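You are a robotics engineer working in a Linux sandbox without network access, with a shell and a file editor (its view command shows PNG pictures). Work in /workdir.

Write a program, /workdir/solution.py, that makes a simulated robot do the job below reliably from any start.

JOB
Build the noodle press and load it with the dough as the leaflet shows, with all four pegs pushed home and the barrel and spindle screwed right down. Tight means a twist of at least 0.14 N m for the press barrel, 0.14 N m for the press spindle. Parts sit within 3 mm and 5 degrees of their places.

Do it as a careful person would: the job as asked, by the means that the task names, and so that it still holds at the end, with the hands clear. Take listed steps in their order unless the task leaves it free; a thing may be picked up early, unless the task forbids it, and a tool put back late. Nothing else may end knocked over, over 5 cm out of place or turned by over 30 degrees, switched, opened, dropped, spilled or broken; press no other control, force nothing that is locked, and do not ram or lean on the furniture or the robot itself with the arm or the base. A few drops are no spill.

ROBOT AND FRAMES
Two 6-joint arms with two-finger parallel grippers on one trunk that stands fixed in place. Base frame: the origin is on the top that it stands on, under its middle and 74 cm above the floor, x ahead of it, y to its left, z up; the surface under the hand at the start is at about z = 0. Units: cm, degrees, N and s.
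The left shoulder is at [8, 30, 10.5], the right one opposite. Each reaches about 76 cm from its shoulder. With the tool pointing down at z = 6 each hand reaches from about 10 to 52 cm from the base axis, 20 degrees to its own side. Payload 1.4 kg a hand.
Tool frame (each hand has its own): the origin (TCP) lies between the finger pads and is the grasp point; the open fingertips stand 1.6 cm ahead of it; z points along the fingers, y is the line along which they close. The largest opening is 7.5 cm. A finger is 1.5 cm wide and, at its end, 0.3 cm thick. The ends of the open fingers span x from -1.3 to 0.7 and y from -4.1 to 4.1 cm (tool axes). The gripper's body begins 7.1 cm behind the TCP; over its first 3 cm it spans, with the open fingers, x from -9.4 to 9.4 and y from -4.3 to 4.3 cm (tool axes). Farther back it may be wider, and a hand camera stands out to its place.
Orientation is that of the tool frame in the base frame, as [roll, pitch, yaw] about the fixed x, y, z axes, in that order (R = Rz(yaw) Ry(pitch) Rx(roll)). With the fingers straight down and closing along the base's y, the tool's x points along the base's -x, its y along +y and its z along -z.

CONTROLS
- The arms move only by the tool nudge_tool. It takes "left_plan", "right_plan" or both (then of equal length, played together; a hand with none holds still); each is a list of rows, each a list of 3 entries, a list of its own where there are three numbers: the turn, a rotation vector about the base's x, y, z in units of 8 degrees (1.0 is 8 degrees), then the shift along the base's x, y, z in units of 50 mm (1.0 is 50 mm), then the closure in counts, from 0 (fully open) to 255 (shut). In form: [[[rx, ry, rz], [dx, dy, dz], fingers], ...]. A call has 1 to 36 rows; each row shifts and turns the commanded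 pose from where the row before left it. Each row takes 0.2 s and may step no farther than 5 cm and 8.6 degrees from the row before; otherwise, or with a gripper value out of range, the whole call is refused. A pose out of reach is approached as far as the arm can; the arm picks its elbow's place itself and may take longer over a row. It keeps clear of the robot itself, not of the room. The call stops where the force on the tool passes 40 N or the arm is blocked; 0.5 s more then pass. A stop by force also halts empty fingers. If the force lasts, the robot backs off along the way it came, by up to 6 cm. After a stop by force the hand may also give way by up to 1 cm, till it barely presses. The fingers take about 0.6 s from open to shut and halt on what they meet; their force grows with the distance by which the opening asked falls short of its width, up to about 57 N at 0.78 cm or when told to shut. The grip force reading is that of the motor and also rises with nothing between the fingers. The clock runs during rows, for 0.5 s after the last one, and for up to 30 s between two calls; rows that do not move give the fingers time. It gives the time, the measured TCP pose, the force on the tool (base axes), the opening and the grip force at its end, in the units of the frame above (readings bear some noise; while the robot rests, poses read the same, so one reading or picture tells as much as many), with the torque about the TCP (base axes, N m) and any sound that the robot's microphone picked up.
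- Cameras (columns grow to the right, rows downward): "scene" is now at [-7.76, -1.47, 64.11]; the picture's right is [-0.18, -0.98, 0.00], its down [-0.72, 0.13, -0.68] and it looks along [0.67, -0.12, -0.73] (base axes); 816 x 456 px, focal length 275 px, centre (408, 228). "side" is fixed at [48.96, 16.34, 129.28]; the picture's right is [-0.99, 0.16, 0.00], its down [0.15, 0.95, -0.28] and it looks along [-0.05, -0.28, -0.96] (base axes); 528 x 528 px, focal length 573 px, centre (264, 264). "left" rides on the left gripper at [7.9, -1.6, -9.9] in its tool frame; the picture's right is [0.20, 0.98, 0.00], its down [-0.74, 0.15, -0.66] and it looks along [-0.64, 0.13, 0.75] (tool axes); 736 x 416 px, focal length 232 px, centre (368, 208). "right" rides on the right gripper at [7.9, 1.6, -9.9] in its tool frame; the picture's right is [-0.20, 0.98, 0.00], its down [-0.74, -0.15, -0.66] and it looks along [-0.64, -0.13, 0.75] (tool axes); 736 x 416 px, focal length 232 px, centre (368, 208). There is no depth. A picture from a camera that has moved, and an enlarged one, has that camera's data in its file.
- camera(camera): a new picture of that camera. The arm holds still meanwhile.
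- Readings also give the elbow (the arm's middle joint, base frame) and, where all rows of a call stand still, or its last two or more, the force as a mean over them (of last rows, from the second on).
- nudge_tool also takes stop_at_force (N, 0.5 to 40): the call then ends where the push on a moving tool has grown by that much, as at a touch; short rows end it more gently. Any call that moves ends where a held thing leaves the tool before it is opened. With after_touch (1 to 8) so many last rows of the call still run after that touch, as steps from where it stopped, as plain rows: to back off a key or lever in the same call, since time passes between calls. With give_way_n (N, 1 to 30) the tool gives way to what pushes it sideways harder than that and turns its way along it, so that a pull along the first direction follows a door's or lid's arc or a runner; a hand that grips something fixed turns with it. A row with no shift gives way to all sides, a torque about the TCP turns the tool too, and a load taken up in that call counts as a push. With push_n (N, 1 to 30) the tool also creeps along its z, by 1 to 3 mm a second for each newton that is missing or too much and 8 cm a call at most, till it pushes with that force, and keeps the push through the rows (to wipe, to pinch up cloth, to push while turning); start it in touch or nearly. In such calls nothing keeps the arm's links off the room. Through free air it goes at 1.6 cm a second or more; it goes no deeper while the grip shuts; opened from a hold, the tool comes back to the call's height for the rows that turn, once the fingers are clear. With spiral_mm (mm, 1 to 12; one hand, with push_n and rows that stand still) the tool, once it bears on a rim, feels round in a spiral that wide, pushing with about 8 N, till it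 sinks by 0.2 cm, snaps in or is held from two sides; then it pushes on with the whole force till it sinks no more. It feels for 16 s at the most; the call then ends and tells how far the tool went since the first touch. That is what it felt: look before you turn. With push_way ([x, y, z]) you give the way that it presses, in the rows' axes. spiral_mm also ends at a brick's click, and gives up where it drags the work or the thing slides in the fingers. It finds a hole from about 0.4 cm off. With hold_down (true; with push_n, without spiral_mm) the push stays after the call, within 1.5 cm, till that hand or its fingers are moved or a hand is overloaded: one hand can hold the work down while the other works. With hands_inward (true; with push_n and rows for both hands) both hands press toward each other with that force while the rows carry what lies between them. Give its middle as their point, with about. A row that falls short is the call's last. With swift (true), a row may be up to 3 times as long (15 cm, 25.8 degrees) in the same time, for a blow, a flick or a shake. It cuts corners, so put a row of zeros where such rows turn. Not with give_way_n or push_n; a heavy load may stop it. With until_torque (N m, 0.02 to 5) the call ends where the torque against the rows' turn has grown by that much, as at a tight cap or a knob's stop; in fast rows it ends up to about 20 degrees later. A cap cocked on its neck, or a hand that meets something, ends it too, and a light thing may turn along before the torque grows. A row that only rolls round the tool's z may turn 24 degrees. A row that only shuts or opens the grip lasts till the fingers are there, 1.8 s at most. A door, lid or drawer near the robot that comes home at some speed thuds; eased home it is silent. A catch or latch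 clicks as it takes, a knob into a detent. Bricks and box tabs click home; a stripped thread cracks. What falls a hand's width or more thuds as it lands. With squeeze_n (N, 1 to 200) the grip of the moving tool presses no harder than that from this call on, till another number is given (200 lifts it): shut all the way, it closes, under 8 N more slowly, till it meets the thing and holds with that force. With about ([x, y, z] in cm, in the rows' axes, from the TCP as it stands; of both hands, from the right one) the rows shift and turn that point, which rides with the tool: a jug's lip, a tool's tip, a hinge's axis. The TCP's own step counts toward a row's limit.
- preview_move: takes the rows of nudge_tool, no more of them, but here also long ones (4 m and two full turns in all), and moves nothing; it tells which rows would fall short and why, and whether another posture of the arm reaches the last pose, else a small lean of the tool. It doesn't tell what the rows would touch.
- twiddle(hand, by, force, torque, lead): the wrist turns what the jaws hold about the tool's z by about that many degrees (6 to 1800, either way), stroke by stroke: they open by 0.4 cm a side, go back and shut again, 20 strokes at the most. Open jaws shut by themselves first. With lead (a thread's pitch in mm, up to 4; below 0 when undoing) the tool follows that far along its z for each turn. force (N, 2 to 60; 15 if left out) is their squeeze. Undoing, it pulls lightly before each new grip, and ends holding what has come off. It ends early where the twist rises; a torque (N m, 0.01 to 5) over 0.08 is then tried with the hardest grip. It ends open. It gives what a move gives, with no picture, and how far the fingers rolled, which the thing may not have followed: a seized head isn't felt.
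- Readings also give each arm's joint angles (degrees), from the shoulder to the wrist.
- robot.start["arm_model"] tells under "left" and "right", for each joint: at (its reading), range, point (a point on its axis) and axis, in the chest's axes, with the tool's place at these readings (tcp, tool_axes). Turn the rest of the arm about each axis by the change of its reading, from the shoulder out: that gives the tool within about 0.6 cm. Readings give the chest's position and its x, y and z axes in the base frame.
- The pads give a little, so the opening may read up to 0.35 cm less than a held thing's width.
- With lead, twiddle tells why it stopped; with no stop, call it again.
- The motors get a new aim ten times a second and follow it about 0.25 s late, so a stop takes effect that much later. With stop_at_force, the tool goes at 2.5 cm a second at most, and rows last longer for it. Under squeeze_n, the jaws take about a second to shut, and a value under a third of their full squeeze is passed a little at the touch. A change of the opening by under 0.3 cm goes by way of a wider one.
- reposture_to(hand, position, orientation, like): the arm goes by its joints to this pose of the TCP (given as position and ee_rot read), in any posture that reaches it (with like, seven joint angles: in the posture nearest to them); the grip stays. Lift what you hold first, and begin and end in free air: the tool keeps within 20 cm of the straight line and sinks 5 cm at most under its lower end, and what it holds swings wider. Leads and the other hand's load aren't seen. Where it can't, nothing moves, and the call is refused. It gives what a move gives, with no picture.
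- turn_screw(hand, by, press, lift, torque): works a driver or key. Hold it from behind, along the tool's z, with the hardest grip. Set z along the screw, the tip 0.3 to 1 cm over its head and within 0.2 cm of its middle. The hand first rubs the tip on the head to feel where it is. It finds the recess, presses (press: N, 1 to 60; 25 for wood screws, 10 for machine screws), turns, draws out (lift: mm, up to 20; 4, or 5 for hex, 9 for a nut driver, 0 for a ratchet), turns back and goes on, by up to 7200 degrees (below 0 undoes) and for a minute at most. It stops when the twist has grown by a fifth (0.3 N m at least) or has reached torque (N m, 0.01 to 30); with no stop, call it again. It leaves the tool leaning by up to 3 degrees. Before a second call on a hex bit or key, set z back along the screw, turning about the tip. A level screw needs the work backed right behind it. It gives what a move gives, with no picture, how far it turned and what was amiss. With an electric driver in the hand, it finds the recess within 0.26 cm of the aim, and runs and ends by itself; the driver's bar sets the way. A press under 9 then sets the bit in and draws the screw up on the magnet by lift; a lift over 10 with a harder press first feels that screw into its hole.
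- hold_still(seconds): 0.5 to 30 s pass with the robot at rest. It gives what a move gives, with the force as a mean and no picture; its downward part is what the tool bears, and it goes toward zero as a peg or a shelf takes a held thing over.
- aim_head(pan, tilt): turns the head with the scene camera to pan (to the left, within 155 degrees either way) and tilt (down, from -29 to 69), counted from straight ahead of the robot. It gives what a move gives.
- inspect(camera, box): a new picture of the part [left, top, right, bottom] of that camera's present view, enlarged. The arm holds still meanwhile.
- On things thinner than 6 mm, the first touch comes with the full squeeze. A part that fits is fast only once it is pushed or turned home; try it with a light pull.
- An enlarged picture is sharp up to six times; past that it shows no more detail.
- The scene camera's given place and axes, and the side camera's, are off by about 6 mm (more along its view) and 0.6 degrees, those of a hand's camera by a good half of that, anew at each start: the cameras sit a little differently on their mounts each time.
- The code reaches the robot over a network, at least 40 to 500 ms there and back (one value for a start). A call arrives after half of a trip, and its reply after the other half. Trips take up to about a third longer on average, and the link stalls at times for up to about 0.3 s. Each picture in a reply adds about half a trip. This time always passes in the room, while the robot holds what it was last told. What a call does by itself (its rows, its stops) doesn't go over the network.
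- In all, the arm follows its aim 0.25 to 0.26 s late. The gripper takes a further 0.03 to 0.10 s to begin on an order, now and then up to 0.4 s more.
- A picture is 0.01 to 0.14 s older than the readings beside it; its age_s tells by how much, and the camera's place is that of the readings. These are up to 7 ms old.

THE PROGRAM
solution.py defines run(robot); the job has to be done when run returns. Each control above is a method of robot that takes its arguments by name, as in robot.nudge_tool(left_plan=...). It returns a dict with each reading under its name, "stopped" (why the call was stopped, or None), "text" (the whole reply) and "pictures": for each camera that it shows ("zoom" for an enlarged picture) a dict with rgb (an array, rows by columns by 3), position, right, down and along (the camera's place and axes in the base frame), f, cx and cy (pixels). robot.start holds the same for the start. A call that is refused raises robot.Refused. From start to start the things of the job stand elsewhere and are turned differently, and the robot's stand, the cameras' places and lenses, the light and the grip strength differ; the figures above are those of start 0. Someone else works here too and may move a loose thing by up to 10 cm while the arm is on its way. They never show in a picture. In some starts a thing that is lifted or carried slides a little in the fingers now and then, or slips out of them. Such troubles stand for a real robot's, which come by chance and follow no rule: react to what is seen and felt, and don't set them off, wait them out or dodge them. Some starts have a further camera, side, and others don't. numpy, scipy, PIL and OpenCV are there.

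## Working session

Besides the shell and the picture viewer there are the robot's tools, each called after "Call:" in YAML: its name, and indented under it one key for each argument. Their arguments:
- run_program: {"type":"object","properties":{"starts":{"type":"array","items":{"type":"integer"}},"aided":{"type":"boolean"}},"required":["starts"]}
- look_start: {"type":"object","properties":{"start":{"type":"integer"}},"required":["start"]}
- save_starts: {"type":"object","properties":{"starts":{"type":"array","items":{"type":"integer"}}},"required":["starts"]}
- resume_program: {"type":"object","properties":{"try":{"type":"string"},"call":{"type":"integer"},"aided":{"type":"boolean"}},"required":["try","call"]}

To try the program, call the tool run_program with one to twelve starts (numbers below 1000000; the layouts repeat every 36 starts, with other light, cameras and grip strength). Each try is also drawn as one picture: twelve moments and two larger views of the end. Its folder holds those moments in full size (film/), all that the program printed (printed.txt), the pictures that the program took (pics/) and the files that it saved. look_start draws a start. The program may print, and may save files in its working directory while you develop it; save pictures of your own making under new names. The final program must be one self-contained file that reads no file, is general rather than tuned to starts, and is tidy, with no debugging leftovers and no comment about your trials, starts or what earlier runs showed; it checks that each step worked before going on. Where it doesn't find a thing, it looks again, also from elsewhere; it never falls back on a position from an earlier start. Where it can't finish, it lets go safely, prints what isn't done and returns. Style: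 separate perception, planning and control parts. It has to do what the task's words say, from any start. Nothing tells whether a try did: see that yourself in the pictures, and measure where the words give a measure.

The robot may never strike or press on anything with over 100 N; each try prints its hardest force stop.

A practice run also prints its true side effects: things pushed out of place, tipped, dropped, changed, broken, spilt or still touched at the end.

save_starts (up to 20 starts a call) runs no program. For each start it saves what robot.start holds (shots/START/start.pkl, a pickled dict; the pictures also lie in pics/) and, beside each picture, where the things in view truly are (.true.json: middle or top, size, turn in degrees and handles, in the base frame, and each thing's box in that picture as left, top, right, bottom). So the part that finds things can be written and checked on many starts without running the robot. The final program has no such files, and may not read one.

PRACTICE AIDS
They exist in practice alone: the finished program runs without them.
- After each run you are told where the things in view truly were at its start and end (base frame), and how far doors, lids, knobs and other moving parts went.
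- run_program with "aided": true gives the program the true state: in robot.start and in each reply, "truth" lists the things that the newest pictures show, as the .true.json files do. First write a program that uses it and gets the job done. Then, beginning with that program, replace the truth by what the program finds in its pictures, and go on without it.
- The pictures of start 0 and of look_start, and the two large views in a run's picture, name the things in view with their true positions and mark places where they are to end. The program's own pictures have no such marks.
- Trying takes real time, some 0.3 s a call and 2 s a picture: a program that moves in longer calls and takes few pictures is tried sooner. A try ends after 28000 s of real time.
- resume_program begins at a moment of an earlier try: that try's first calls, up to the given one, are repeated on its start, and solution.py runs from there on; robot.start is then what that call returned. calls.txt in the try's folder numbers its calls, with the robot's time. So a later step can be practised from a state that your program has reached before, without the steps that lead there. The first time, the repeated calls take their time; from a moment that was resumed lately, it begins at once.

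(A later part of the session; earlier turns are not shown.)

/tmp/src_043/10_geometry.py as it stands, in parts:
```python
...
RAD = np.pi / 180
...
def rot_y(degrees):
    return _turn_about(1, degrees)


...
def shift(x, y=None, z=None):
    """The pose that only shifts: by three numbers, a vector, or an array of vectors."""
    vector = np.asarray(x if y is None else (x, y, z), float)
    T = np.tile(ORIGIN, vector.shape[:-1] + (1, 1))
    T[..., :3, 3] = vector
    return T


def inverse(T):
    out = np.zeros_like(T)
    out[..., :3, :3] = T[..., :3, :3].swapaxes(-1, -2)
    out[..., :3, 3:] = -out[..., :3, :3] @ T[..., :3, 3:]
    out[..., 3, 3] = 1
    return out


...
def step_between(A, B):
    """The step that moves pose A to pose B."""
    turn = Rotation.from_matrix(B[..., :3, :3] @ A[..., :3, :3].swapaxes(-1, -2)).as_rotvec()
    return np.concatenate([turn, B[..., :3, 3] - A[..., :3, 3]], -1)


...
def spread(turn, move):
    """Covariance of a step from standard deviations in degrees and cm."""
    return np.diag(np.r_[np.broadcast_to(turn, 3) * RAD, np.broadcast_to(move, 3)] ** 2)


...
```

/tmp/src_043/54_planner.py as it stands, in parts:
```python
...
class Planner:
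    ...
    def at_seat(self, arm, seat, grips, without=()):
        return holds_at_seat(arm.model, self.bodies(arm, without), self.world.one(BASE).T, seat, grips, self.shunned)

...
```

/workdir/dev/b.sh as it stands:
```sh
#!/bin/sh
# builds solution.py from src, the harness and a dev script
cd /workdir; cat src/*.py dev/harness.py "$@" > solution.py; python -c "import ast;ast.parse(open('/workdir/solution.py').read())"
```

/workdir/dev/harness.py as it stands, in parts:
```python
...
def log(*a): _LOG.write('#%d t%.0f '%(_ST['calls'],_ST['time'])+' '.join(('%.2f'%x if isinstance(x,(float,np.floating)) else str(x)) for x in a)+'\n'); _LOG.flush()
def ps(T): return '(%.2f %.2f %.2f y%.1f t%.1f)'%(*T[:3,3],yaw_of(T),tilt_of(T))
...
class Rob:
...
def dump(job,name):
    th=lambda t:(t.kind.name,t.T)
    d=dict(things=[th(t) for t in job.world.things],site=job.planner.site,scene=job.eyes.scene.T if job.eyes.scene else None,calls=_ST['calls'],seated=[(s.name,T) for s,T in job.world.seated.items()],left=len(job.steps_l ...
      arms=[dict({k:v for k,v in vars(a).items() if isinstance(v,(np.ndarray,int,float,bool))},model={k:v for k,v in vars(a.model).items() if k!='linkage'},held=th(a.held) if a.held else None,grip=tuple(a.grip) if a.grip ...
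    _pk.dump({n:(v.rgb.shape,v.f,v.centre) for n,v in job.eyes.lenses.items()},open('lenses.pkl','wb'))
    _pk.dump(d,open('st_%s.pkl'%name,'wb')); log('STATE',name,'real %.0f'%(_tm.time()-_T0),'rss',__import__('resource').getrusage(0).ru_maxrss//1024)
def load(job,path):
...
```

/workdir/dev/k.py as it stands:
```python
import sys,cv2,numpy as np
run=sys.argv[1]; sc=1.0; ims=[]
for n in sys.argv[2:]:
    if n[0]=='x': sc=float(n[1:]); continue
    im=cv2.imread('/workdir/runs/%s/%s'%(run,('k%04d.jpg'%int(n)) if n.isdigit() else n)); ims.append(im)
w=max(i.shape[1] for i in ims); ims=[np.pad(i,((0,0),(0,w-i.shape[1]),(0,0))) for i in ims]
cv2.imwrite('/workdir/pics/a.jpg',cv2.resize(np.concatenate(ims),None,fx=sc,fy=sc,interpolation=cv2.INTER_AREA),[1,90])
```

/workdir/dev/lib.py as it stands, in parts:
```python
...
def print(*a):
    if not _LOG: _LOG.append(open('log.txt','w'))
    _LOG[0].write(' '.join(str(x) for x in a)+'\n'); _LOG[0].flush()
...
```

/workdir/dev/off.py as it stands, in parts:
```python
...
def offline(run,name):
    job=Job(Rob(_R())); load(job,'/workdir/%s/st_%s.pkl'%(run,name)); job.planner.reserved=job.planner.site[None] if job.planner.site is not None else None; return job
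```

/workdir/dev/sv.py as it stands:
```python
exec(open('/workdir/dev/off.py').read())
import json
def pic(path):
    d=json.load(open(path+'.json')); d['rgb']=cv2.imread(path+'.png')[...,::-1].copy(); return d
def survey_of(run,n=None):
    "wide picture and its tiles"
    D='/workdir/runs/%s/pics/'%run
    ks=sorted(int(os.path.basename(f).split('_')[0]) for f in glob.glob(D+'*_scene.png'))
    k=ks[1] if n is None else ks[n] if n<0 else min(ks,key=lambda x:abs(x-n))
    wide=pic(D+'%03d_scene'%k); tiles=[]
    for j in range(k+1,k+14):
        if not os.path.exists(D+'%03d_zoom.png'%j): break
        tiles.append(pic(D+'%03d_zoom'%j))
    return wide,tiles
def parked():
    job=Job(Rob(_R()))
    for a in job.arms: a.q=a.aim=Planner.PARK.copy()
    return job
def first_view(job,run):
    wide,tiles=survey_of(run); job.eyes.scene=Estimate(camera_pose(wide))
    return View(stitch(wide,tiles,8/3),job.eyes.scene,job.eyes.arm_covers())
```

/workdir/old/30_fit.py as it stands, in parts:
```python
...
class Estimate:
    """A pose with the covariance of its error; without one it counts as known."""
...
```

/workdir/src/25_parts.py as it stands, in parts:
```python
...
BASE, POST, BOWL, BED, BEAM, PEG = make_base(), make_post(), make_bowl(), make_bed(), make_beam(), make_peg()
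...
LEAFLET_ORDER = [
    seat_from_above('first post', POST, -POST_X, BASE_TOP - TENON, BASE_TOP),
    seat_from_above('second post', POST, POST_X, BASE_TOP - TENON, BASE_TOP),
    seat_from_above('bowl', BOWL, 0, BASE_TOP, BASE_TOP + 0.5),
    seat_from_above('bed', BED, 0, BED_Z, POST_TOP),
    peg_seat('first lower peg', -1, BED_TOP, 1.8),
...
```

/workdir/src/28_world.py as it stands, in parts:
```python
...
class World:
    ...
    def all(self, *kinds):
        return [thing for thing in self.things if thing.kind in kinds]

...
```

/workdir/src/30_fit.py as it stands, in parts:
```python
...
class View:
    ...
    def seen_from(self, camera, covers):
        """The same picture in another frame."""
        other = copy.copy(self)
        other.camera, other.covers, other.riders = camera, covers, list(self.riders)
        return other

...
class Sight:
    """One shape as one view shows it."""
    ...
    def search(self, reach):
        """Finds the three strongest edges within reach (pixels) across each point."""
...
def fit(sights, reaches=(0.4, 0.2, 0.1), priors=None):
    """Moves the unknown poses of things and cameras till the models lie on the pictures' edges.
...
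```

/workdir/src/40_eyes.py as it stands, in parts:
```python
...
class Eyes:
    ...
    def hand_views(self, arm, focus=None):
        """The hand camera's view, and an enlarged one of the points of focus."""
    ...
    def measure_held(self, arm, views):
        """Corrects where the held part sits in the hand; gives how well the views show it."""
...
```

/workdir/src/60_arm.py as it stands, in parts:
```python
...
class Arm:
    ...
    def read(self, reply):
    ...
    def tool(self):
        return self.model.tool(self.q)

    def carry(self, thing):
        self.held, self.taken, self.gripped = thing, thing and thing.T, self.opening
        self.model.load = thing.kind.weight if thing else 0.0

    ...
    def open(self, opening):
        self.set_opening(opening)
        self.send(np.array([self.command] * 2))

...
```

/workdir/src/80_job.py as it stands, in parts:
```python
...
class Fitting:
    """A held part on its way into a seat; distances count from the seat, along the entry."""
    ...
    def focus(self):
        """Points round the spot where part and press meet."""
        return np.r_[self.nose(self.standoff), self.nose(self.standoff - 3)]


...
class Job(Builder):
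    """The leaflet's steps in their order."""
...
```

```bash
cd /workdir; sed -n 80,96p runs/047_start17/log.txt | cut -c1-250; cat src/52_holds.py; ls runs/047_start17/k00[89]* runs/047_start17/k01[01]*
```

```text
#87 t187   CHECK k0087 first post q mera=0.80 sure=0.83 sure=0.88 [-0.02 -0.05 0.01 | 0.2 0.1 -0.0] (-8.02 -0.05 0.71 y180.0 t0.2) True
#87 t187 STATE s00 real 235 rss 357
#87 t187  PLAN left post (49.23 28.38 0.59 y-71.9 t0.1) cost 1.2 grip 0 w1.6 tool tilt 60 head 18 put None cpu 0.0
#87 t187    route 4 cpu 0.2
#88 t192    mv l free (43.67 26.59 10.10 y-161.7 t120.6) miss [0.00 -0.02 0.02 | -0.2 0.1 -0.2] F [0.5, -0.1, 1.0] M [0.02, 0.03, 0.04] op 3.43 
#89 t192   LOOK k0089 left True q mera=0.76 sure=0.79 tool [0.05 -0.10 -0.04 | -0.1 -0.1 -0.2] post[-0.02 0.03 -0.01 | -0.1 -0.0 0.9]  cpu 0.1
#90 t194    mv l free (45.77 27.29 8.54 y-160.5 t120.1) miss [-0.10 -0.00 -0.05 | -0.2 -0.1 -0.1] F [-0.4, 0.0, -0.1] M [-0.04, 0.01, 0.04] op 3.43 
#91 t196    mv l free (47.27 27.80 7.54 y-160.6 t120.2) miss [0.04 0.04 -0.21 | -0.2 0.1 -0.1] F [-0.3, -0.3, 0.3] M [0.03, 0.02, 0.02] op 3.43 
#92 t197    shut left (200.0, 0.0) 1.52 55.50
#93 t199    mv l free (47.31 27.68 11.01 y-161.3 t120.0) miss [-0.03 -0.13 -0.18 | 0.3 0.1 -0.0] F [0.9, 0.8, -2.0] M [-0.01, 0.01, -0.01] op 1.56 
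#93 t199    route 3 cpu 0.1
#94 t204    mv l free (38.51 -1.60 11.04 y168.5 t119.4) miss [0.19 -0.08 0.13 | -0.5 -0.6 0.3] F [1.1, -0.6, 0.4] M [0.04, 0.02, -0.01] op 1.56 
#96 t204   LOOK k0096 left True q held=0.60 mera=0.74 sure=0.66 tool [0.04 0.08 -0.02 | 0.0 -0.2 -0.1] base[0.44 0.01 -0.09 | 0.1 0.4 0.2] held [0.01 0.04 0.13 | 0.5 0.2 0.8] cpu 0.3
#97 t206    mv l free (38.72 -1.47 10.99 y168.9 t119.7) miss [0.05 0.07 0.11 | 0.0 -0.5 -0.1] F [-0.9, 1.7, 0.1] M [0.03, 0.04, 0.03] op 1.56 
#99 t206   LOOK k0099 left True q held=0.57 mera=0.75 sure=0.66 tool [0.06 -0.02 0.02 | -0.0 -0.0 0.1] base[0.13 0.07 0.01 | -0.0 -0.0 0.0] held [-0.23 -0.05 -0.13 | 0.4 -0.1 -0.5] cpu 0.3
#100 t208    mv l free (39.08 -1.62 10.39 y169.2 t119.2) miss [0.31 -0.13 0.51 | -0.4 -1.0 0.5] F [0.9, -0.6, -0.3] M [0.02, -0.07, -0.06] op 1.56 
#101 t210    mv shake [0.31 -0.16 0.43 | -0.8 -0.7 0.4] off 0.67


# ======================================================================
# Planning: how to hold a part, and where to put it
# ======================================================================

# A hold: the tool's pose on the part, the part's pose, and where the empty hand comes from or leaves to.
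Hold = namedtuple('Hold', 'cost grip tool part back')
FINGER_GAP = 0.9
BACK_OFF = 4.5
HOVER = 2.2         # the base is carried so high
STANDOFF = 1.2      # a part waits so far from the press before it goes in


def opening_for(width, gap=FINGER_GAP):
    return np.minimum(width + 2 * gap, OPEN)


def best_holds(room, grips, poses, way, shunned, gap=FINGER_GAP, extra=0.0, from_above=False):
    """For each grip the best hold on a part at one of poses, from which it can be shifted along way.

    Holds near the shunned poses of the tool, at which something has gone wrong, cost more.
    A hand that comes from above sees more of a small part than one that comes along its fingers."""
    tools = poses @ np.array([grip.pose for grip in grips])[:, None]
    poses = np.broadcast_to(poses, tools.shape)
    widths = np.array([grip.width for grip in grips])[:, None] + np.zeros(tools.shape[:2])

    def add(cost, moved_tools, opening, share):
        alive = np.isfinite(cost)
        cost = cost.copy()
        if alive.any():
            cost[alive] += share * room.cost(moved_tools[alive], opening[alive])
        return cost

    cost = add(np.zeros(widths.shape) + extra, tools, opening_for(widths, gap), 1.0)
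    alive = np.isfinite(cost)
    if room.handles and alive.any():
        cost[alive] += np.where(room.catches(tools[alive], widths[alive]), np.inf, 0)
    for T in shunned:
        cost += 2.5 * ((np.linalg.norm(tools[..., :3, 3] - T[:3, 3], axis=-1) < 7)
                       & (np.sum(tools[..., :3, :3] * T[:3, :3], (-1, -2)) > 1 + 2 * np.cos(14 * RAD)))
    for offset in way:
        cost = add(cost, shift(offset) @ tools, widths, 0.7 / len(way))
    backward = -tools[..., :3, 2]
    options = []
    level_way = unit(backward * [1, 1, 0] + 0.1 * UP)
    prices = (0.5, 0.0, 0.7) if from_above else (0.0, 0.1, 0.2)
    for direction, lean, price in zip((backward, UP + 0 * backward, level_way), (0, 0, 10), prices):
        option = np.where(np.sum(direction * backward, -1) < 0.55, np.inf, cost + price)
        back, half_way = (shift(share * BACK_OFF * direction) @ tools @ rot_y(-share * lean) for share in (1, 0.5))
        for stop in (back, half_way):
            option = add(option, stop, opening_for(widths, gap), 0.25)
        options.append((option, back))
    costs, backs = (np.array(values) for values in zip(*options))
    holds = []
    for g, grip in enumerate(grips):
        option, p = np.unravel_index(costs[:, g].argmin(), costs[:, g].shape)
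        holds.append(Hold(costs[option, g, p], grip, tools[g, p], poses[g, p], backs[option, g, p]))
    return holds


def lift_for(kind, T=None, bodies=()):
    """How far a part is raised when it is taken at T; one that sits in the press has to come clear of it."""
    least = {POST: 3.5, SPINDLE: 3.7, BASE: HOVER}.get(kind, 2.5)
    if T is None or kind is BASE or T[2, 3] < BASE_TOP:
        return least
    heights = np.arange(least, 20)
    return heights[np.argmax(Obstacles(bodies).gap(apply(shift(np.outer(heights, UP)) @ T, kind.skin)) > 0.1)]


ASKEW = np.array(list(itertools.product((0, -15, 15, -28, 28), (0, -10, 10))))      # degrees of turn and of lean


def askew_poses(grip):
    """Poses beside a peg's own from which the shutting fingers turn it into this grip."""
    pad, across = apply(grip.pose, (0.1, 0, 0.9)), np.cross(grip.pose[:3, 1], UP)
    rise = np.abs(np.sin(ASKEW[:, 1] * RAD)) * (grip.width / 2 + 1.2)
    return shift(np.outer(rise, UP)) @ turned_about(pad, UP, ASKEW[:, 0]) @ turned_about(pad, across, ASKEW[:, 1])


def holds_on_table(model, bodies, floor, kind, T, grips, shunned=(), askew=False):
    """The holds for picking a part up at T, or for putting it down there."""
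    room = Room(model, bodies, [(kind.shape, T)], floor)
    poses = np.array([askew_poses(grip) for grip in grips]) if askew else kind.turns
    extra = np.abs(ASKEW) @ (0.03, 0.12) if askew else 0.0
    lift = lift_for(kind, T, bodies)
    way = np.outer(np.linspace(0, lift, int(lift / 4) + 2)[1:], UP)
    return best_holds(room, grips, T @ poses, way, shunned, extra=extra, from_above=kind is PEG)


def holds_at_seat(model, bodies, press, seat, grips, shunned=()):
    """The holds for bringing a part to its seat."""
    T = press @ shift(seat.offset(seat.drop)) @ seat.pose
    distances = np.linspace(seat.drop, seat.travel + STANDOFF, int((seat.travel - seat.drop) / 4) + 2)[1:]
    way = [press[:3, :3] @ (seat.offset(distance) - seat.offset(seat.drop)) for distance in distances]
    room = Room(model, bodies, [(seat.kind.shape, T)])
    return best_holds(room, grips, T @ seat.kind.turns, way, shunned, 0.5)
runs/047_start17/k0087.jpg
runs/047_start17/k0089.jpg
runs/047_start17/k0096.jpg
runs/047_start17/k0099.jpg
runs/047_start17/k0111.jpg
runs/047_start17/k0117.jpg
```

```bash
cd /workdir; python dev/k.py 047_start17 96 99 111 117
```

```text
(no output)
```

View /workdir/pics/a.jpg

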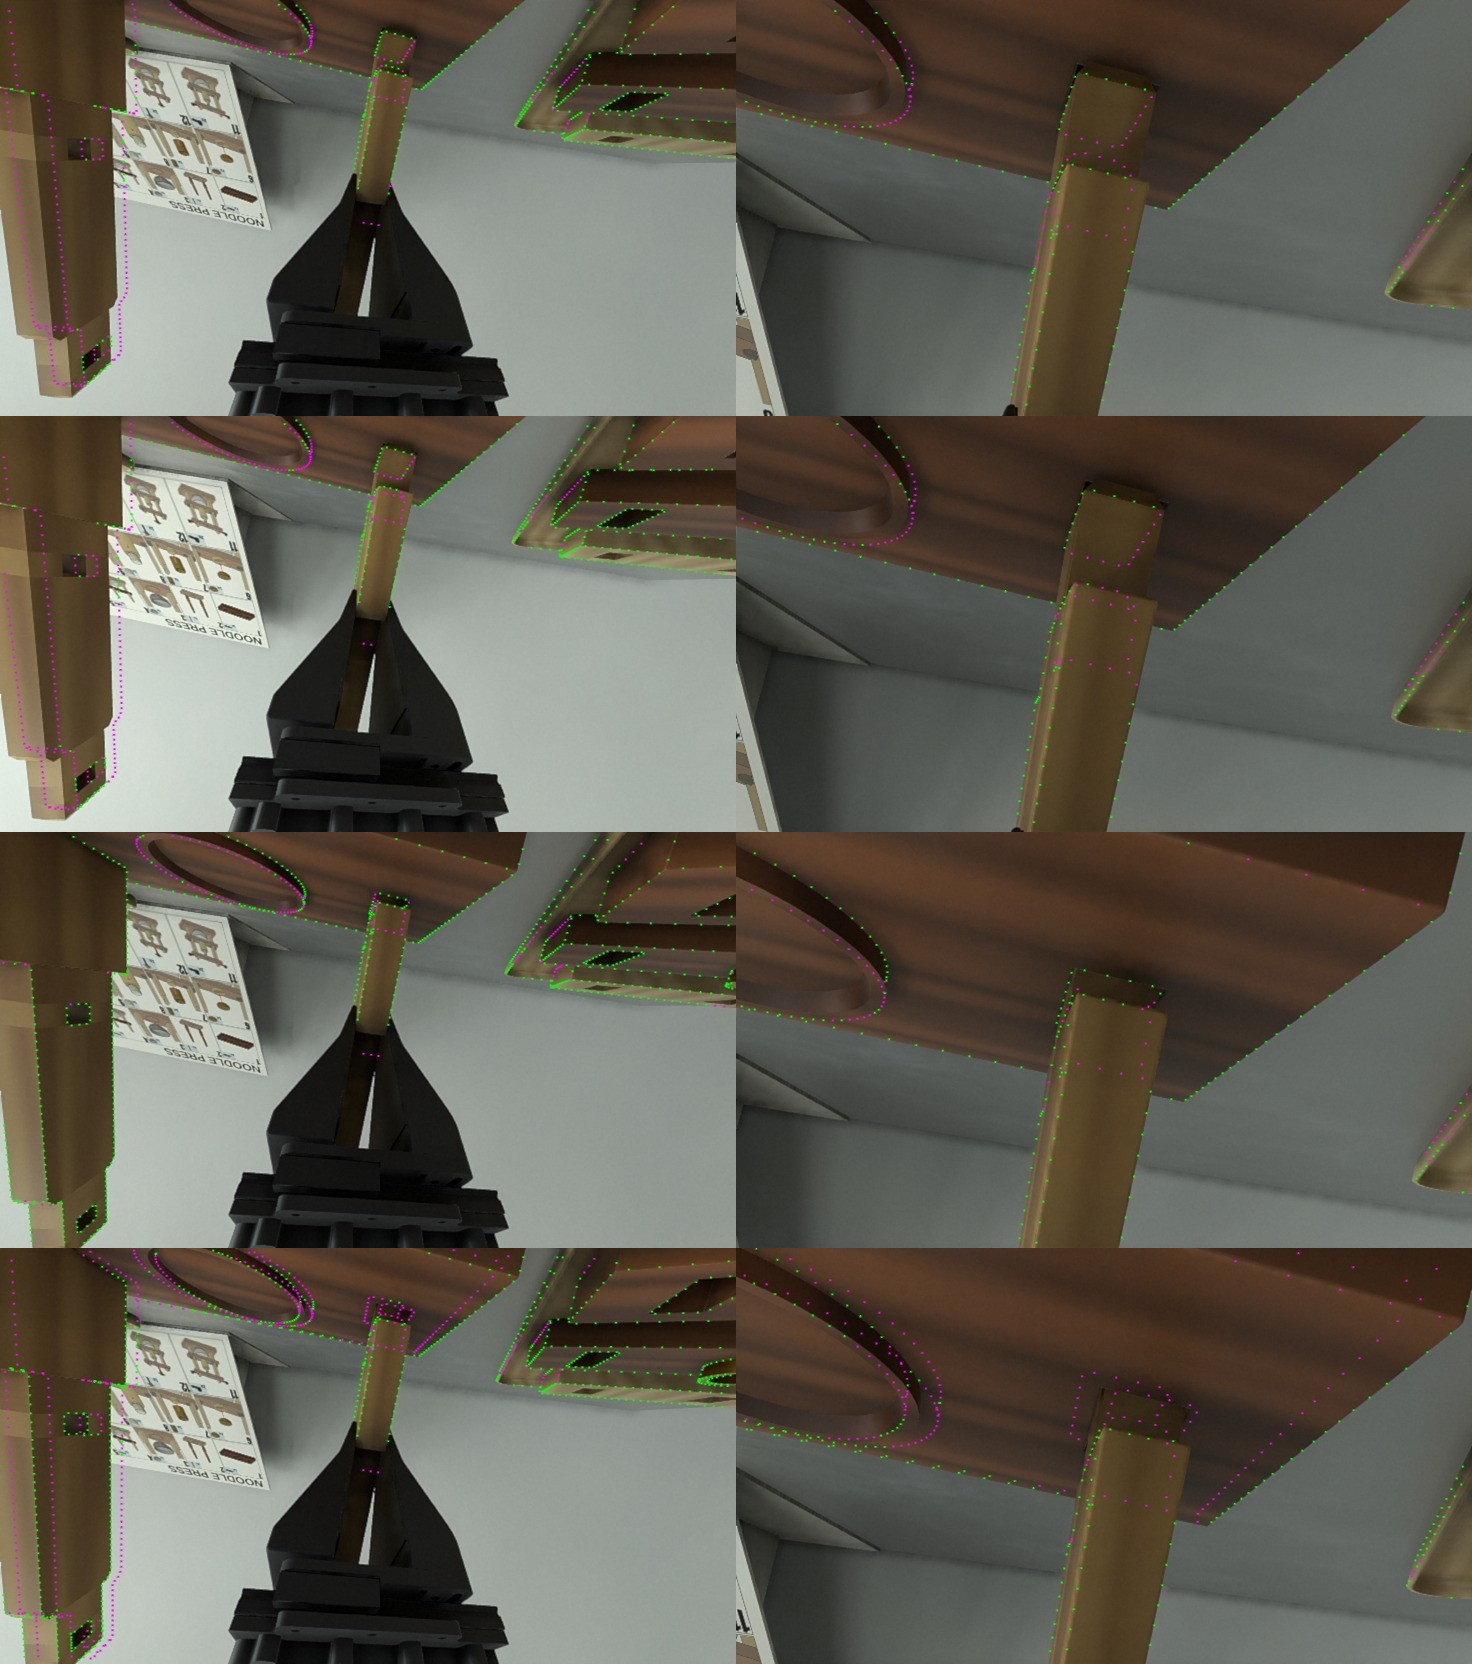

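```bash
cd /workdir; cat > /tmp/sl.py <<'EOF'
import re,glob,numpy as np
for f in sorted(glob.glob('/workdir/runs/0[34]*/log.txt')):
    part=None
    for l in open(f):
        m=re.search(r'PLAN (left|right) (\w+)',l)
        if m: part=m[2]
        m=re.search(r'LOOK (\w+).*held=([\d.]+).* held \[(\S+) (\S+) (\S+) \| (\S+) (\S+) (\S+)\]',l)
        if m:
            v=np.array(m.groups()[2:],float)
            if np.linalg.norm(v[:3])>0.5 or (part=='post' and float(m[2])<0.63): print(f.split('/')[-2],m[1],part,m[2],v)
EOF
python /tmp/sl.py | tail -70; grep -h "LOOK.*held=" runs/04[037]*/log.txt | wc -l
```

```text
036_start0 k0834 peg 0.82 [ 0.13 -0.11  0.51  2.5   1.   -1.8 ]
036_start1 k0250 bowl 0.56 [-0.55  0.22  0.26 -0.    1.2   3.1 ]
036_start1 k0800 peg 0.80 [ 0.59 -0.01  0.32  0.4   2.1  -1.3 ]
036_start10 k0059 bowl 0.78 [-0.75  0.21  0.02  0.4   0.6  -0.  ]
036_start8 k0598 dough 0.20 [ 0.59  0.06  0.94  0.4  -0.3  -0.2 ]
038_start14 k0568 peg 0.84 [ 0.3  -0.04  0.47  1.5  -0.1   0.8 ]
039_start0 k0612 plunger 0.81 [ 0.37 -0.02  0.69  0.3  -0.4  -0.2 ]
039_start18 k0539 beam 0.79 [ 0.03 -0.01  0.6   0.2  -0.3  -0.4 ]
039_start4 k0055 bowl 0.61 [-0.92 -0.02  0.2   1.5  -0.2   0.1 ]
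040_start10 k0074 bowl 0.78 [-0.92  0.18 -0.13  1.    0.1  -0.  ]
040_start10 k0231 peg 0.74 [-2.6  -0.   -0.45 -1.1   0.1   0.  ]
040_start22 k0466 beam 0.78 [ 0.56 -0.01  0.68 -0.3   0.5   0.2 ]
040_start23 k0079 bowl 0.70 [-1.24  0.    0.13  0.2   0.7  -0.4 ]
040_start24 k0846 peg 0.58 [ 0.15  0.06 -0.61  8.4  -9.3   0.1 ]
040_start25 k0061 post 0.60 [ 0.13 -0.13 -0.58 -3.    0.1  -0.3 ]
040_start25 k0073 post 0.61 [ 0.05  0.    0.01 -0.    0.    0.  ]
040_start25 k0079 post 0.60 [-0.04  0.    0.   -0.    0.   -0.1 ]
040_start25 k0095 post 0.59 [ 1.38 -0.03 -1.23 -0.1  22.2  -1.1 ]
043_start10 k0061 bowl 0.74 [-0.66  0.08  0.    0.3   1.1  -0.5 ]
043_start4 k0067 bowl 0.59 [-1.14 -0.03  0.05  1.1   0.3  -0.1 ]
043_start4 k0069 bowl 0.62 [ 0.34  0.24 -0.37 -0.3   3.   -0.  ]
047_start17 k0096 post 0.60 [0.01 0.04 0.13 0.5  0.2  0.8 ]
047_start17 k0099 post 0.57 [-0.23 -0.05 -0.13  0.4  -0.1  -0.5 ]
047_start17 k0117 post 0.59 [-0.01  0.02 -0.02 -0.2  -0.    0.2 ]
047_start22 k0611 spindle 0.63 [-0.24 -0.13  0.44  1.3  -0.9   0.3 ]
047_start7 k0552 spindle 0.82 [-0.41  0.07 -0.68 -0.2   0.2   0.9 ]
047_start7 k0600 spindle 0.66 [ 0.4   0.    0.55  0.7  -0.2  -0.2 ]
597
```

```bash
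cd /workdir; python - <<'EOF'
import re,glob,numpy as np
Q={}
for f in sorted(glob.glob('/workdir/runs/04*/log.txt')):
    part=None
    for l in open(f):
        m=re.search(r'PLAN (left|right) (\w+)',l)
        if m: part=m[2]
        m=re.search(r'LOOK (\w+).*held=([\d.]+)',l)
        if m: Q.setdefault(part,[]).append(float(m[2]))
for k,v in Q.items(): print(k,len(v),np.percentile(v,[0,2,10,50,90]))
EOF
cat > /tmp/d2.py <<'EOF'
def run(robot):
    job=Job(Rob(robot)); load(job,'/workdir/runs/047_start17/st_s00.pkl'); job.planner.reserved=job.planner.site[None]
    arm=job.arms[0]; arm.read(robot.start); arm.aim=arm.q; W=job.world
    post=W.all(POST)[0]; W.things.remove(post); arm.grip=POST.grips[0]; post.T=inverse(arm.grip.pose); arm.carry(post); arm.fingers=255
    seat=LEAFLET_ORDER[1]; hold,=job.planner.at_seat(arm,seat,[arm.grip]); f=Fitting(arm,job.press,seat,hold)
    P=[]; p0,e0=job.eyes.picture,job.eyes.enlarged
    job.eyes.picture=lambda c:(P.append(p0(c)),P[-1])[1]; job.eyes.enlarged=lambda *a:(P.append(e0(*a)),P[-1])[1]
    job.eyes.hand_views(arm,f.focus()); dump(job,'x'); _pk.dump(P,open('p.pkl','wb')); print([t for t in _ST['truth'] if 'post' in t['name'] or 'base' in t['name']], ps(arm.tool@post.T))
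EOF
dev/b.sh /tmp/d2.py
```

```text
plunger 72 [0.76   0.7842 0.81   0.84   0.85  ]
bowl 52 [0.57  0.59  0.6   0.685 0.73 ]
post 86 [0.57 0.59 0.66 0.77 0.79]
bed 42 [0.71  0.71  0.72  0.765 0.798]
peg 174 [0.52 0.74 0.8  0.86 0.88]
die 29 [0.72   0.7368 0.782  0.83   0.84  ]
barrel 27 [0.83  0.83  0.846 0.86  0.87 ]
dough 45 [0.52  0.52  0.548 0.65  0.718]
beam 37 [0.62   0.6776 0.72   0.8    0.854 ]
spindle 35 [0.62   0.6268 0.64   0.67   0.74  ]
```

Call:
resume_program:
  try: "047_start17"
  call: 94
  aided: true

```text
start 17: the program ran to its end; ended at 204 s after 2 calls; force stops 0; side effects: np post0 is still touched; picture: runs/048_start17/film.png
truly, at the start (base frame, cm): press base middle [58.5, -12.7, 1.6], turned 15.0 degrees; press post middle [48.6, 27.6, 13.3], turned -72.0 degrees; press post middle [51.4, 19.0, 13.3], turned -72.0 degrees; steel bowl middle [22.7, -9.1, 2.2], turned -145.0 degrees; press bed middle [41.0, 20.4, 1.8], turned -72.0 degrees; noodle die middle [43.5, -43.2, 1.3], turned 116.0 degrees; rice dough middle [34.2, -58.2, 1.9], turned 151.0 degrees; press plunger middle [51.0, -50.9, 2.9], turned -85.0 degrees; press beam middle [32.4, 17.6, 1.5], turned -72.0 degrees; press peg middle [28.7, -47.8, 1.4], turned -90.0 degrees; press peg middle [39.5, -68.3, 0.9], turned 73.0 degrees; press peg middle [23.7, -47.8, 1.4], turned -90.0 degrees; press peg middle [14.5, -58.2, 0.9], turned -4.0 degrees; press barrel middle [34.0, -46.3, 3.6], turned -156.0 degrees; press spindle middle [43.4, -59.2, 2.1], turned 176.0 degrees; frame tray middle [39.6, 19.9, 1.4], turned -72.0 degrees
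truly, at the end (base frame, cm): press base middle [37.8, -10.5, 1.6], turned 77.0 degrees; press post middle [40.5, -2.9, 15.2], turned -103.0 degrees; press post middle [36.0, -18.3, 13.4], turned -103.0 degrees; steel bowl middle [22.7, -9.1, 2.2], turned -145.0 degrees; press bed middle [41.0, 20.4, 1.8], turned -72.0 degrees; noodle die middle [43.5, -43.2, 1.3], turned 116.0 degrees; rice dough middle [34.2, -58.2, 1.9], turned 151.0 degrees; press plunger middle [51.0, -50.9, 2.9], turned -85.0 degrees; press beam middle [32.4, 17.6, 1.5], turned -72.0 degrees; press peg middle [28.7, -47.8, 1.4], turned -90.0 degrees; press peg middle [39.5, -68.3, 0.9], turned 73.0 degrees; press peg middle [23.7, -47.8, 1.4], turned -90.0 degrees; press peg middle [14.5, -58.2, 0.9], turned -4.0 degrees; press barrel middle [34.0, -46.3, 3.6], turned -156.0 degrees; press spindle middle [43.4, -59.2, 2.1], turned 176.0 degrees; frame tray middle [39.6, 19.9, 1.4], turned -72.0 degrees
[{'name': 'press base', 'centre': [37.8, -10.5, 1.6], 'size': [23.0, 11.0, 3.2], 'yaw': 77.0, 'tilt': 0, 'foot_top_z': [0.0, 3.2]}, {'name': 'press post', 'centre': [40.5, -2.9, 15.2], 'size': [1.6, 5.6, 25.3], 'yaw': -103.0, 'tilt': 7, 'foot_top_z': [2.3, 28.1]}, {'name': 'press post', 'centre': [36.0, -18.3, 13.4], 'size': [1.6, 5.6, 25.3], 'yaw': -103.0, 'tilt': 0, 'foot_top_z': [0.7, 26.0]}] (40.47 -2.03 3.95 y-102.1 t0.7)
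```

```bash
cd /workdir; export OMP_NUM_THREADS=1; cat > /tmp/t2.py <<'EOF'
exec(open('/workdir/dev/sv.py').read())
job=offline('runs/048_start17','x'); arm=job.arms[0]; W=job.world; E=job.eyes
P=pickle.load(open('/workdir/runs/048_start17/p.pkl','rb'))
E.picture=lambda c:P[0]; E.enlarged=lambda *a:P[1]
held=arm.held; arm.taken=held.T; T0=held.T.copy()
views=E.hand_views(arm,np.zeros((2,3))+[40,0,3])
to_tool=inverse(arm.tool); covers=[(t.shape,to_tool@t.T,0.1) for t in W.things]
sights=[Sight(v.seen_from(Estimate(arm.model.mount),covers),held.shape,held) for v in views]
print('grip',ps(T0))
for rot in (-14,-10,-7,-3.5,0,3.5,7,10):
    row=[]
    for dz in (0.5,0,-.5,-1,-1.5,-2):
        start=rot_y(rot)@T0@shift(0,0,dz); held.T=start; held.cov=spread((0.8,2,0.8),(0.3,0.06,0.3))
        q=fit(sights,(0.35,0.18,0.09),{held:start}); s=step_between(T0,held.T); foot=(arm.tool@held.T)[2,3]
        row.append('%.2f/%.2f r%.0f z%.1f'%(q[0],q[1],s[1]/RAD,foot))
    print(rot,' | '.join(row))
held.T=T0; print(E.measure_held(arm,views),ps(arm.tool@held.T))
EOF
python /tmp/t2.py; sed -n 1,150p src/30_fit.py
```

```text
grip (5.16 0.00 5.26 y-90.0 t120.0)
-14 0.57/0.56 r-10 z5.2 | 0.50/0.53 r-12 z4.5 | 0.59/0.59 r-11 z4.1 | 0.56/0.56 r-16 z4.0 | 0.56/0.55 r-16 z3.2 | 0.61/0.58 r-13 z2.9
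-10 0.57/0.54 r-6 z4.9 | 0.61/0.61 r-7 z4.2 | 0.62/0.62 r-7 z4.2 | 0.59/0.56 r-8 z3.4 | 0.64/0.60 r-5 z3.0 | 0.64/0.62 r-9 z2.6
-7 0.55/0.56 r-4 z4.8 | 0.63/0.60 r-4 z4.2 | 0.63/0.58 r-3 z3.9 | 0.64/0.61 r-4 z3.0 | 0.68/0.64 r0 z2.9 | 0.62/0.61 r-5 z2.3
-3.5 0.57/0.54 r-1 z4.6 | 0.65/0.61 r-1 z4.2 | 0.63/0.62 r1 z3.6 | 0.69/0.65 r1 z2.8 | 0.73/0.72 r1 z2.5 | 0.67/0.70 r-2 z2.2
0 0.64/0.63 r3 z4.3 | 0.66/0.63 r3 z4.0 | 0.64/0.63 r4 z3.3 | 0.70/0.67 r4 z2.7 | 0.72/0.74 r2 z2.5 | 0.72/0.71 r2 z2.0
3.5 0.62/0.64 r5 z4.5 | 0.65/0.61 r6 z3.7 | 0.66/0.66 r7 z3.1 | 0.76/0.75 r8 z2.7 | 0.73/0.77 r4 z2.5 | 0.71/0.72 r4 z2.0
7 0.61/0.59 r9 z4.1 | 0.65/0.61 r10 z3.6 | 0.65/0.64 r10 z3.0 | 0.77/0.72 r12 z2.6 | 0.74/0.73 r6 z2.3 | 0.67/0.71 r6 z1.7
10 0.68/0.62 r10 z4.0 | 0.67/0.62 r12 z3.4 | 0.71/0.65 r11 z2.8 | 0.78/0.68 r13 z2.5 | 0.74/0.74 r8 z2.2 | 0.67/0.70 r8 z1.7
0.606480546221244 (40.62 -2.02 3.97 y-103.0 t0.4)


# ======================================================================
# Perception: fitting the models to the edges in pictures
# ======================================================================

class View:
    """A picture with the place of the camera that took it."""
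    COLOUR_AXES = np.array([[0.3, 0.5, 0.2], [1.3, -1.3, 0.0], [0.5, 0.5, -1.0]])
    FINE = 16      # steps of a smoothed picture in one grey level

    def __init__(self, picture, camera, covers=(), riders=()):
        self.rgb = picture['rgb']
        self.f = float(picture['f'])
        self.centre = np.array([picture['cx'], picture['cy']], float) - 0.5
        self.size = np.array(self.rgb.shape[1::-1])
        self.camera = camera
        self.covers = list(covers)     # (shape, pose, margin) of what may stand in the way
        self.riders = list(riders)     # the same for what rides with the camera, in its frame
        self._smooth, self._edges = {}, {}

    def seen_from(self, camera, covers):
        """The same picture in another frame."""
        other = copy.copy(self)
        other.camera, other.covers, other.riders = camera, covers, list(self.riders)
        return other

    @property
    def eye(self):
        return self.camera.T[:3, 3]

    def local(self, points):
        return (np.asarray(points, float) - self.eye) @ self.camera.T[:3, :3]

    def project(self, points):
        p = self.local(points)
        return self.centre + self.f * p[..., :2] / np.maximum(p[..., 2:], 1e-3)

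    def rays(self, pixels):
        p = (np.asarray(pixels, float) - self.centre) / self.f
        return np.concatenate([p, np.ones(p.shape[:-1] + (1,))], -1) @ self.camera.T[:3, :3].T

    def on_plane(self, pixels, z):
        rays = self.rays(pixels)
        return self.eye + rays * ((z - self.eye[2]) / np.minimum(rays[..., 2:], -1e-3))

    def inside(self, pixels, border=3):
        return np.all((pixels >= border) & (pixels <= self.size - 1 - border), -1)

    def pixels_per_cm(self, point):
        return self.f / max(self.local(point)[2], 3.0)

    def smooth(self, blur):
        """Brightness and two colour differences, blurred by about so many pixels."""
        blur = 0.7 * 1.6 ** max(0, round(np.log(max(blur, 0.7) / 0.7) / np.log(1.6)))
        if blur not in self._smooth:
            image = cv2.transform(self.rgb.astype(np.int16), self.FINE * self.COLOUR_AXES)
            self._smooth[blur] = cv2.GaussianBlur(image, (0, 0), blur)
        return self._smooth[blur]

    def edge_map(self, cell):
        """The edges, in cells of about so many pixels."""
        level = max(0, round(np.log(max(cell, 1)) / np.log(1.6)))
        if level not in self._edges:
            self._edges[level] = EdgeMap(self, 1.6 ** level)
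        return self._edges[level]

    def covered(self, points):
        hidden = np.zeros(len(points), bool)
        for shape, T, margin in self.covers + [(shape, self.camera.T @ T, m) for shape, T, m in self.riders]:
            back = inverse(T)
            hidden |= shape.hides(apply(back, self.eye), apply(back, points), margin)
        return hidden


class EdgeMap:
    """Coarse maps of edge strength by direction, for searching a wider area."""
    DIRECTIONS = 8

    def __init__(self, view, cell):
        self.cell = cell
        image = cv2.resize(view.smooth(0.7 * cell), None, fx=1 / cell, fy=1 / cell)
        gx, gy = (cv2.Sobel(image, cv2.CV_32F, *d) / (3 * view.FINE) for d in ((1, 0), (0, 1)))
        xx, xy, yy = (gx * gx).sum(2), (gx * gy).sum(2), (gy * gy).sum(2)
        total = np.sqrt(xx + yy)
        maps = []
        for angle in np.arange(self.DIRECTIONS) * np.pi / self.DIRECTIONS:
            c, s = float(np.cos(angle)), float(np.sin(angle))
            aligned = (c * c * xx + 2 * c * s * xy + s * s * yy) / (xx + yy + 1e-3)
            strength = total / (total + 20) * aligned ** 3
            maps.append(np.pad(cv2.GaussianBlur(strength, (0, 0), 0.8) - 0.6 * cv2.GaussianBlur(strength, (0, 0), 4), 1))
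        self.maps = np.array(maps, np.float16)

    def at(self, pixels, tangents):
        """How strong an edge there is at these pixels along these tangents."""
        cells = np.clip((pixels + 0.5) / self.cell + 1, 0, np.array(self.maps.shape[:0:-1]) - 1).astype(int)
        ways = np.round(np.arctan2(tangents[..., 0], -tangents[..., 1]) / np.pi * self.DIRECTIONS).astype(int)
        return self.maps[ways % self.DIRECTIONS, cells[..., 1], cells[..., 0]].astype(np.float32)


def sample(image, pixels):
    """The image's values at pixels given as an array of shape (rows, columns, 2)."""
    return cv2.remap(image, pixels.astype(np.float32), None, cv2.INTER_LINEAR, borderMode=cv2.BORDER_REPLICATE)


class Sight:
    """One shape as one view shows it."""
    CONTRAST = 9.0      # a step of so many grey levels counts as half an edge

    def __init__(self, view, shape, pose, others=()):
        self.view, self.shape, self.pose = view, shape, pose
        self.others = others           # (shape, estimate) of fitted things that may hide this one

    def trace(self):
        """Works out which edge points are in sight, and their normals in the picture."""
        view, T = self.view, self.pose.T
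        eye = apply(inverse(T), view.eye)
        points, tangents, weights = self.shape.edges(eye)
        world = apply(T, points)
        pixels = view.project(world)
        along = view.project(world + 0.1 * tangents @ T[:3, :3].T) - pixels
        stretch = np.linalg.norm(along, axis=1) * view.local(world)[:, 2] / (0.1 * view.f)
        keep = np.flatnonzero(view.inside(pixels) & (view.local(world)[:, 2] > 2) & (stretch > 0.15))
        keep = keep[~self.shape.hides(eye, points[keep])]
        keep = keep[~self.hidden(world[keep])]
        self.points, self.pixels = points[keep], pixels[keep]
        self.along = unit(along[keep])
        self.normals = self.along[:, ::-1] * [-1, 1]
        outline = self.shape.on_outline(eye, self.points, tangents[keep])
        self.weights = np.where(outline, 1.0, 0.6 * weights[keep]) * np.minimum(stretch[keep] + 0.2, 1)
        self.support = np.zeros(len(keep))
        return len(keep)

    def hidden(self, points):
        """Which points lie behind other things."""
        hidden = self.view.covered(points)
        for shape, other in self.others:
            back = inverse(other.T)
            hidden |= shape.hides(apply(back, self.view.eye), apply(back, points))
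        return hidden

    def search(self, reach):
        """Finds the three strongest edges within reach (pixels) across each point."""
        step = max(reach / 8, 0.6)
        count = int(np.ceil(reach / step)) + 3
        offsets = np.arange(-count, count + 1) * step
        image = self.view.smooth(step * 0.8)
        line = self.pixels[:, None] + offsets[None, :, None] * self.normals[:, None]
        values = sum(sample(image, line + k * max(step, 1.5) * self.along[:, None]) / (3 * View.FINE) for k in (-1, 0, 1))
        rise = np.linalg.norm(values[:, 4:] + values[:, 3:-1] - values[:, 1:-3] - values[:, :-4], axis=2) / 2
```

```bash
cd /workdir; cat runs/03[3-9]*/log.txt runs/04[0-7]*/log.txt 2>/dev/null | grep MISHAP | sed 's/^#[0-9]* t[0-9]* MISHAP //; s/ [a-z_<>]* < .*//; s/[0-9.]\+/N/g' | sort | uniq -c | sort -rn | head -50; echo; cat runs/03[3-9]*/log.txt runs/04[0-7]*/log.txt | grep "PUSHED" | sed 's/.*PUSHED //; s/ dist.*//' | sort | uniq -c | grep False;  ls -d runs/03[3-9]* runs/04[0-7]* | wc -l
```

```text
     25 Stuck no arm can take the spindle and bring it to its place
     23 Mishap the part has left the fingers
     14 Stuck no arm can take the peg and bring it to its place
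     14 Mishap stopped in row N (right hand): the held thing left the tool; the commanded pose is now the measured one
     12 Mishap the arm fell short of a pose
     11 Mishap the peg is not as it was
     11 Mishap the base is not found
      9 Mishap the dough is not where it was
      8 Stuck the spindle is not found
      7 Stuck no arm can take the post and bring it to its place
      7 Stuck no arm can take the die and bring it to its place
      7 Mishap the spindle is not as it was
      7 Mishap the post is not as it was
      7 Mishap the plunger does not go in
      7 Mishap stopped in row N (left hand): the held thing left the tool; the commanded pose is now the measured one
      6 Stuck no arm can take the beam and bring it to its place
      6 Mishap the peg is not where it was
      5 Mishap the fingers shut to N cm on the peg
      4 Mishap the second upper peg is not home
      4 Mishap the die does not sit right
      3 Stuck there is no place to set the post down
      3 Mishap the second post and its place are not both in sight
      3 Mishap the first lower peg and its place are not both in sight
      3 Mishap the dough is not as it was
      2 Stuck the dough is not found
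      2 Mishap the spindle is not where it was
      2 Mishap the second lower peg is not in sight
      2 Mishap the second lower peg is not home
      2 Mishap the peg cannot be set down there
      2 Mishap the first post and its place are not both in sight
      2 Mishap the fingers shut to N cm on the post
      2 Mishap the dough and its place are not both in sight
      2 Mishap the bowl is not where it was
      2 Mishap the beam is not where it was
      1 Stuck the bed is not found
      1 Stuck no arm can take the dough and bring it to its place
      1 Mishap the spindle is not seen on its thread
      1 Mishap the spindle does not sit right
      1 Mishap the spindle does not go in
      1 Mishap the second post does not go in
      1 Mishap the second post cannot be fitted as it is held
      1 Mishap the second lower peg does not sit right
      1 Mishap the second lower peg and its place are not both in sight
      1 Mishap the press shifts as the second post comes near
      1 Mishap the plunger is not where it was
      1 Mishap the first upper peg is not home
      1 Mishap the first post does not go in
      1 Mishap the first post cannot be fitted as it is held
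      1 Mishap the first lower peg is not home
      1 Mishap the first lower peg does not sit right

      3 bed False
      4 die False
      7 first post False
     28 plunger False
      1 second lower peg False
     12 second post False
      5 spindle False
72
```

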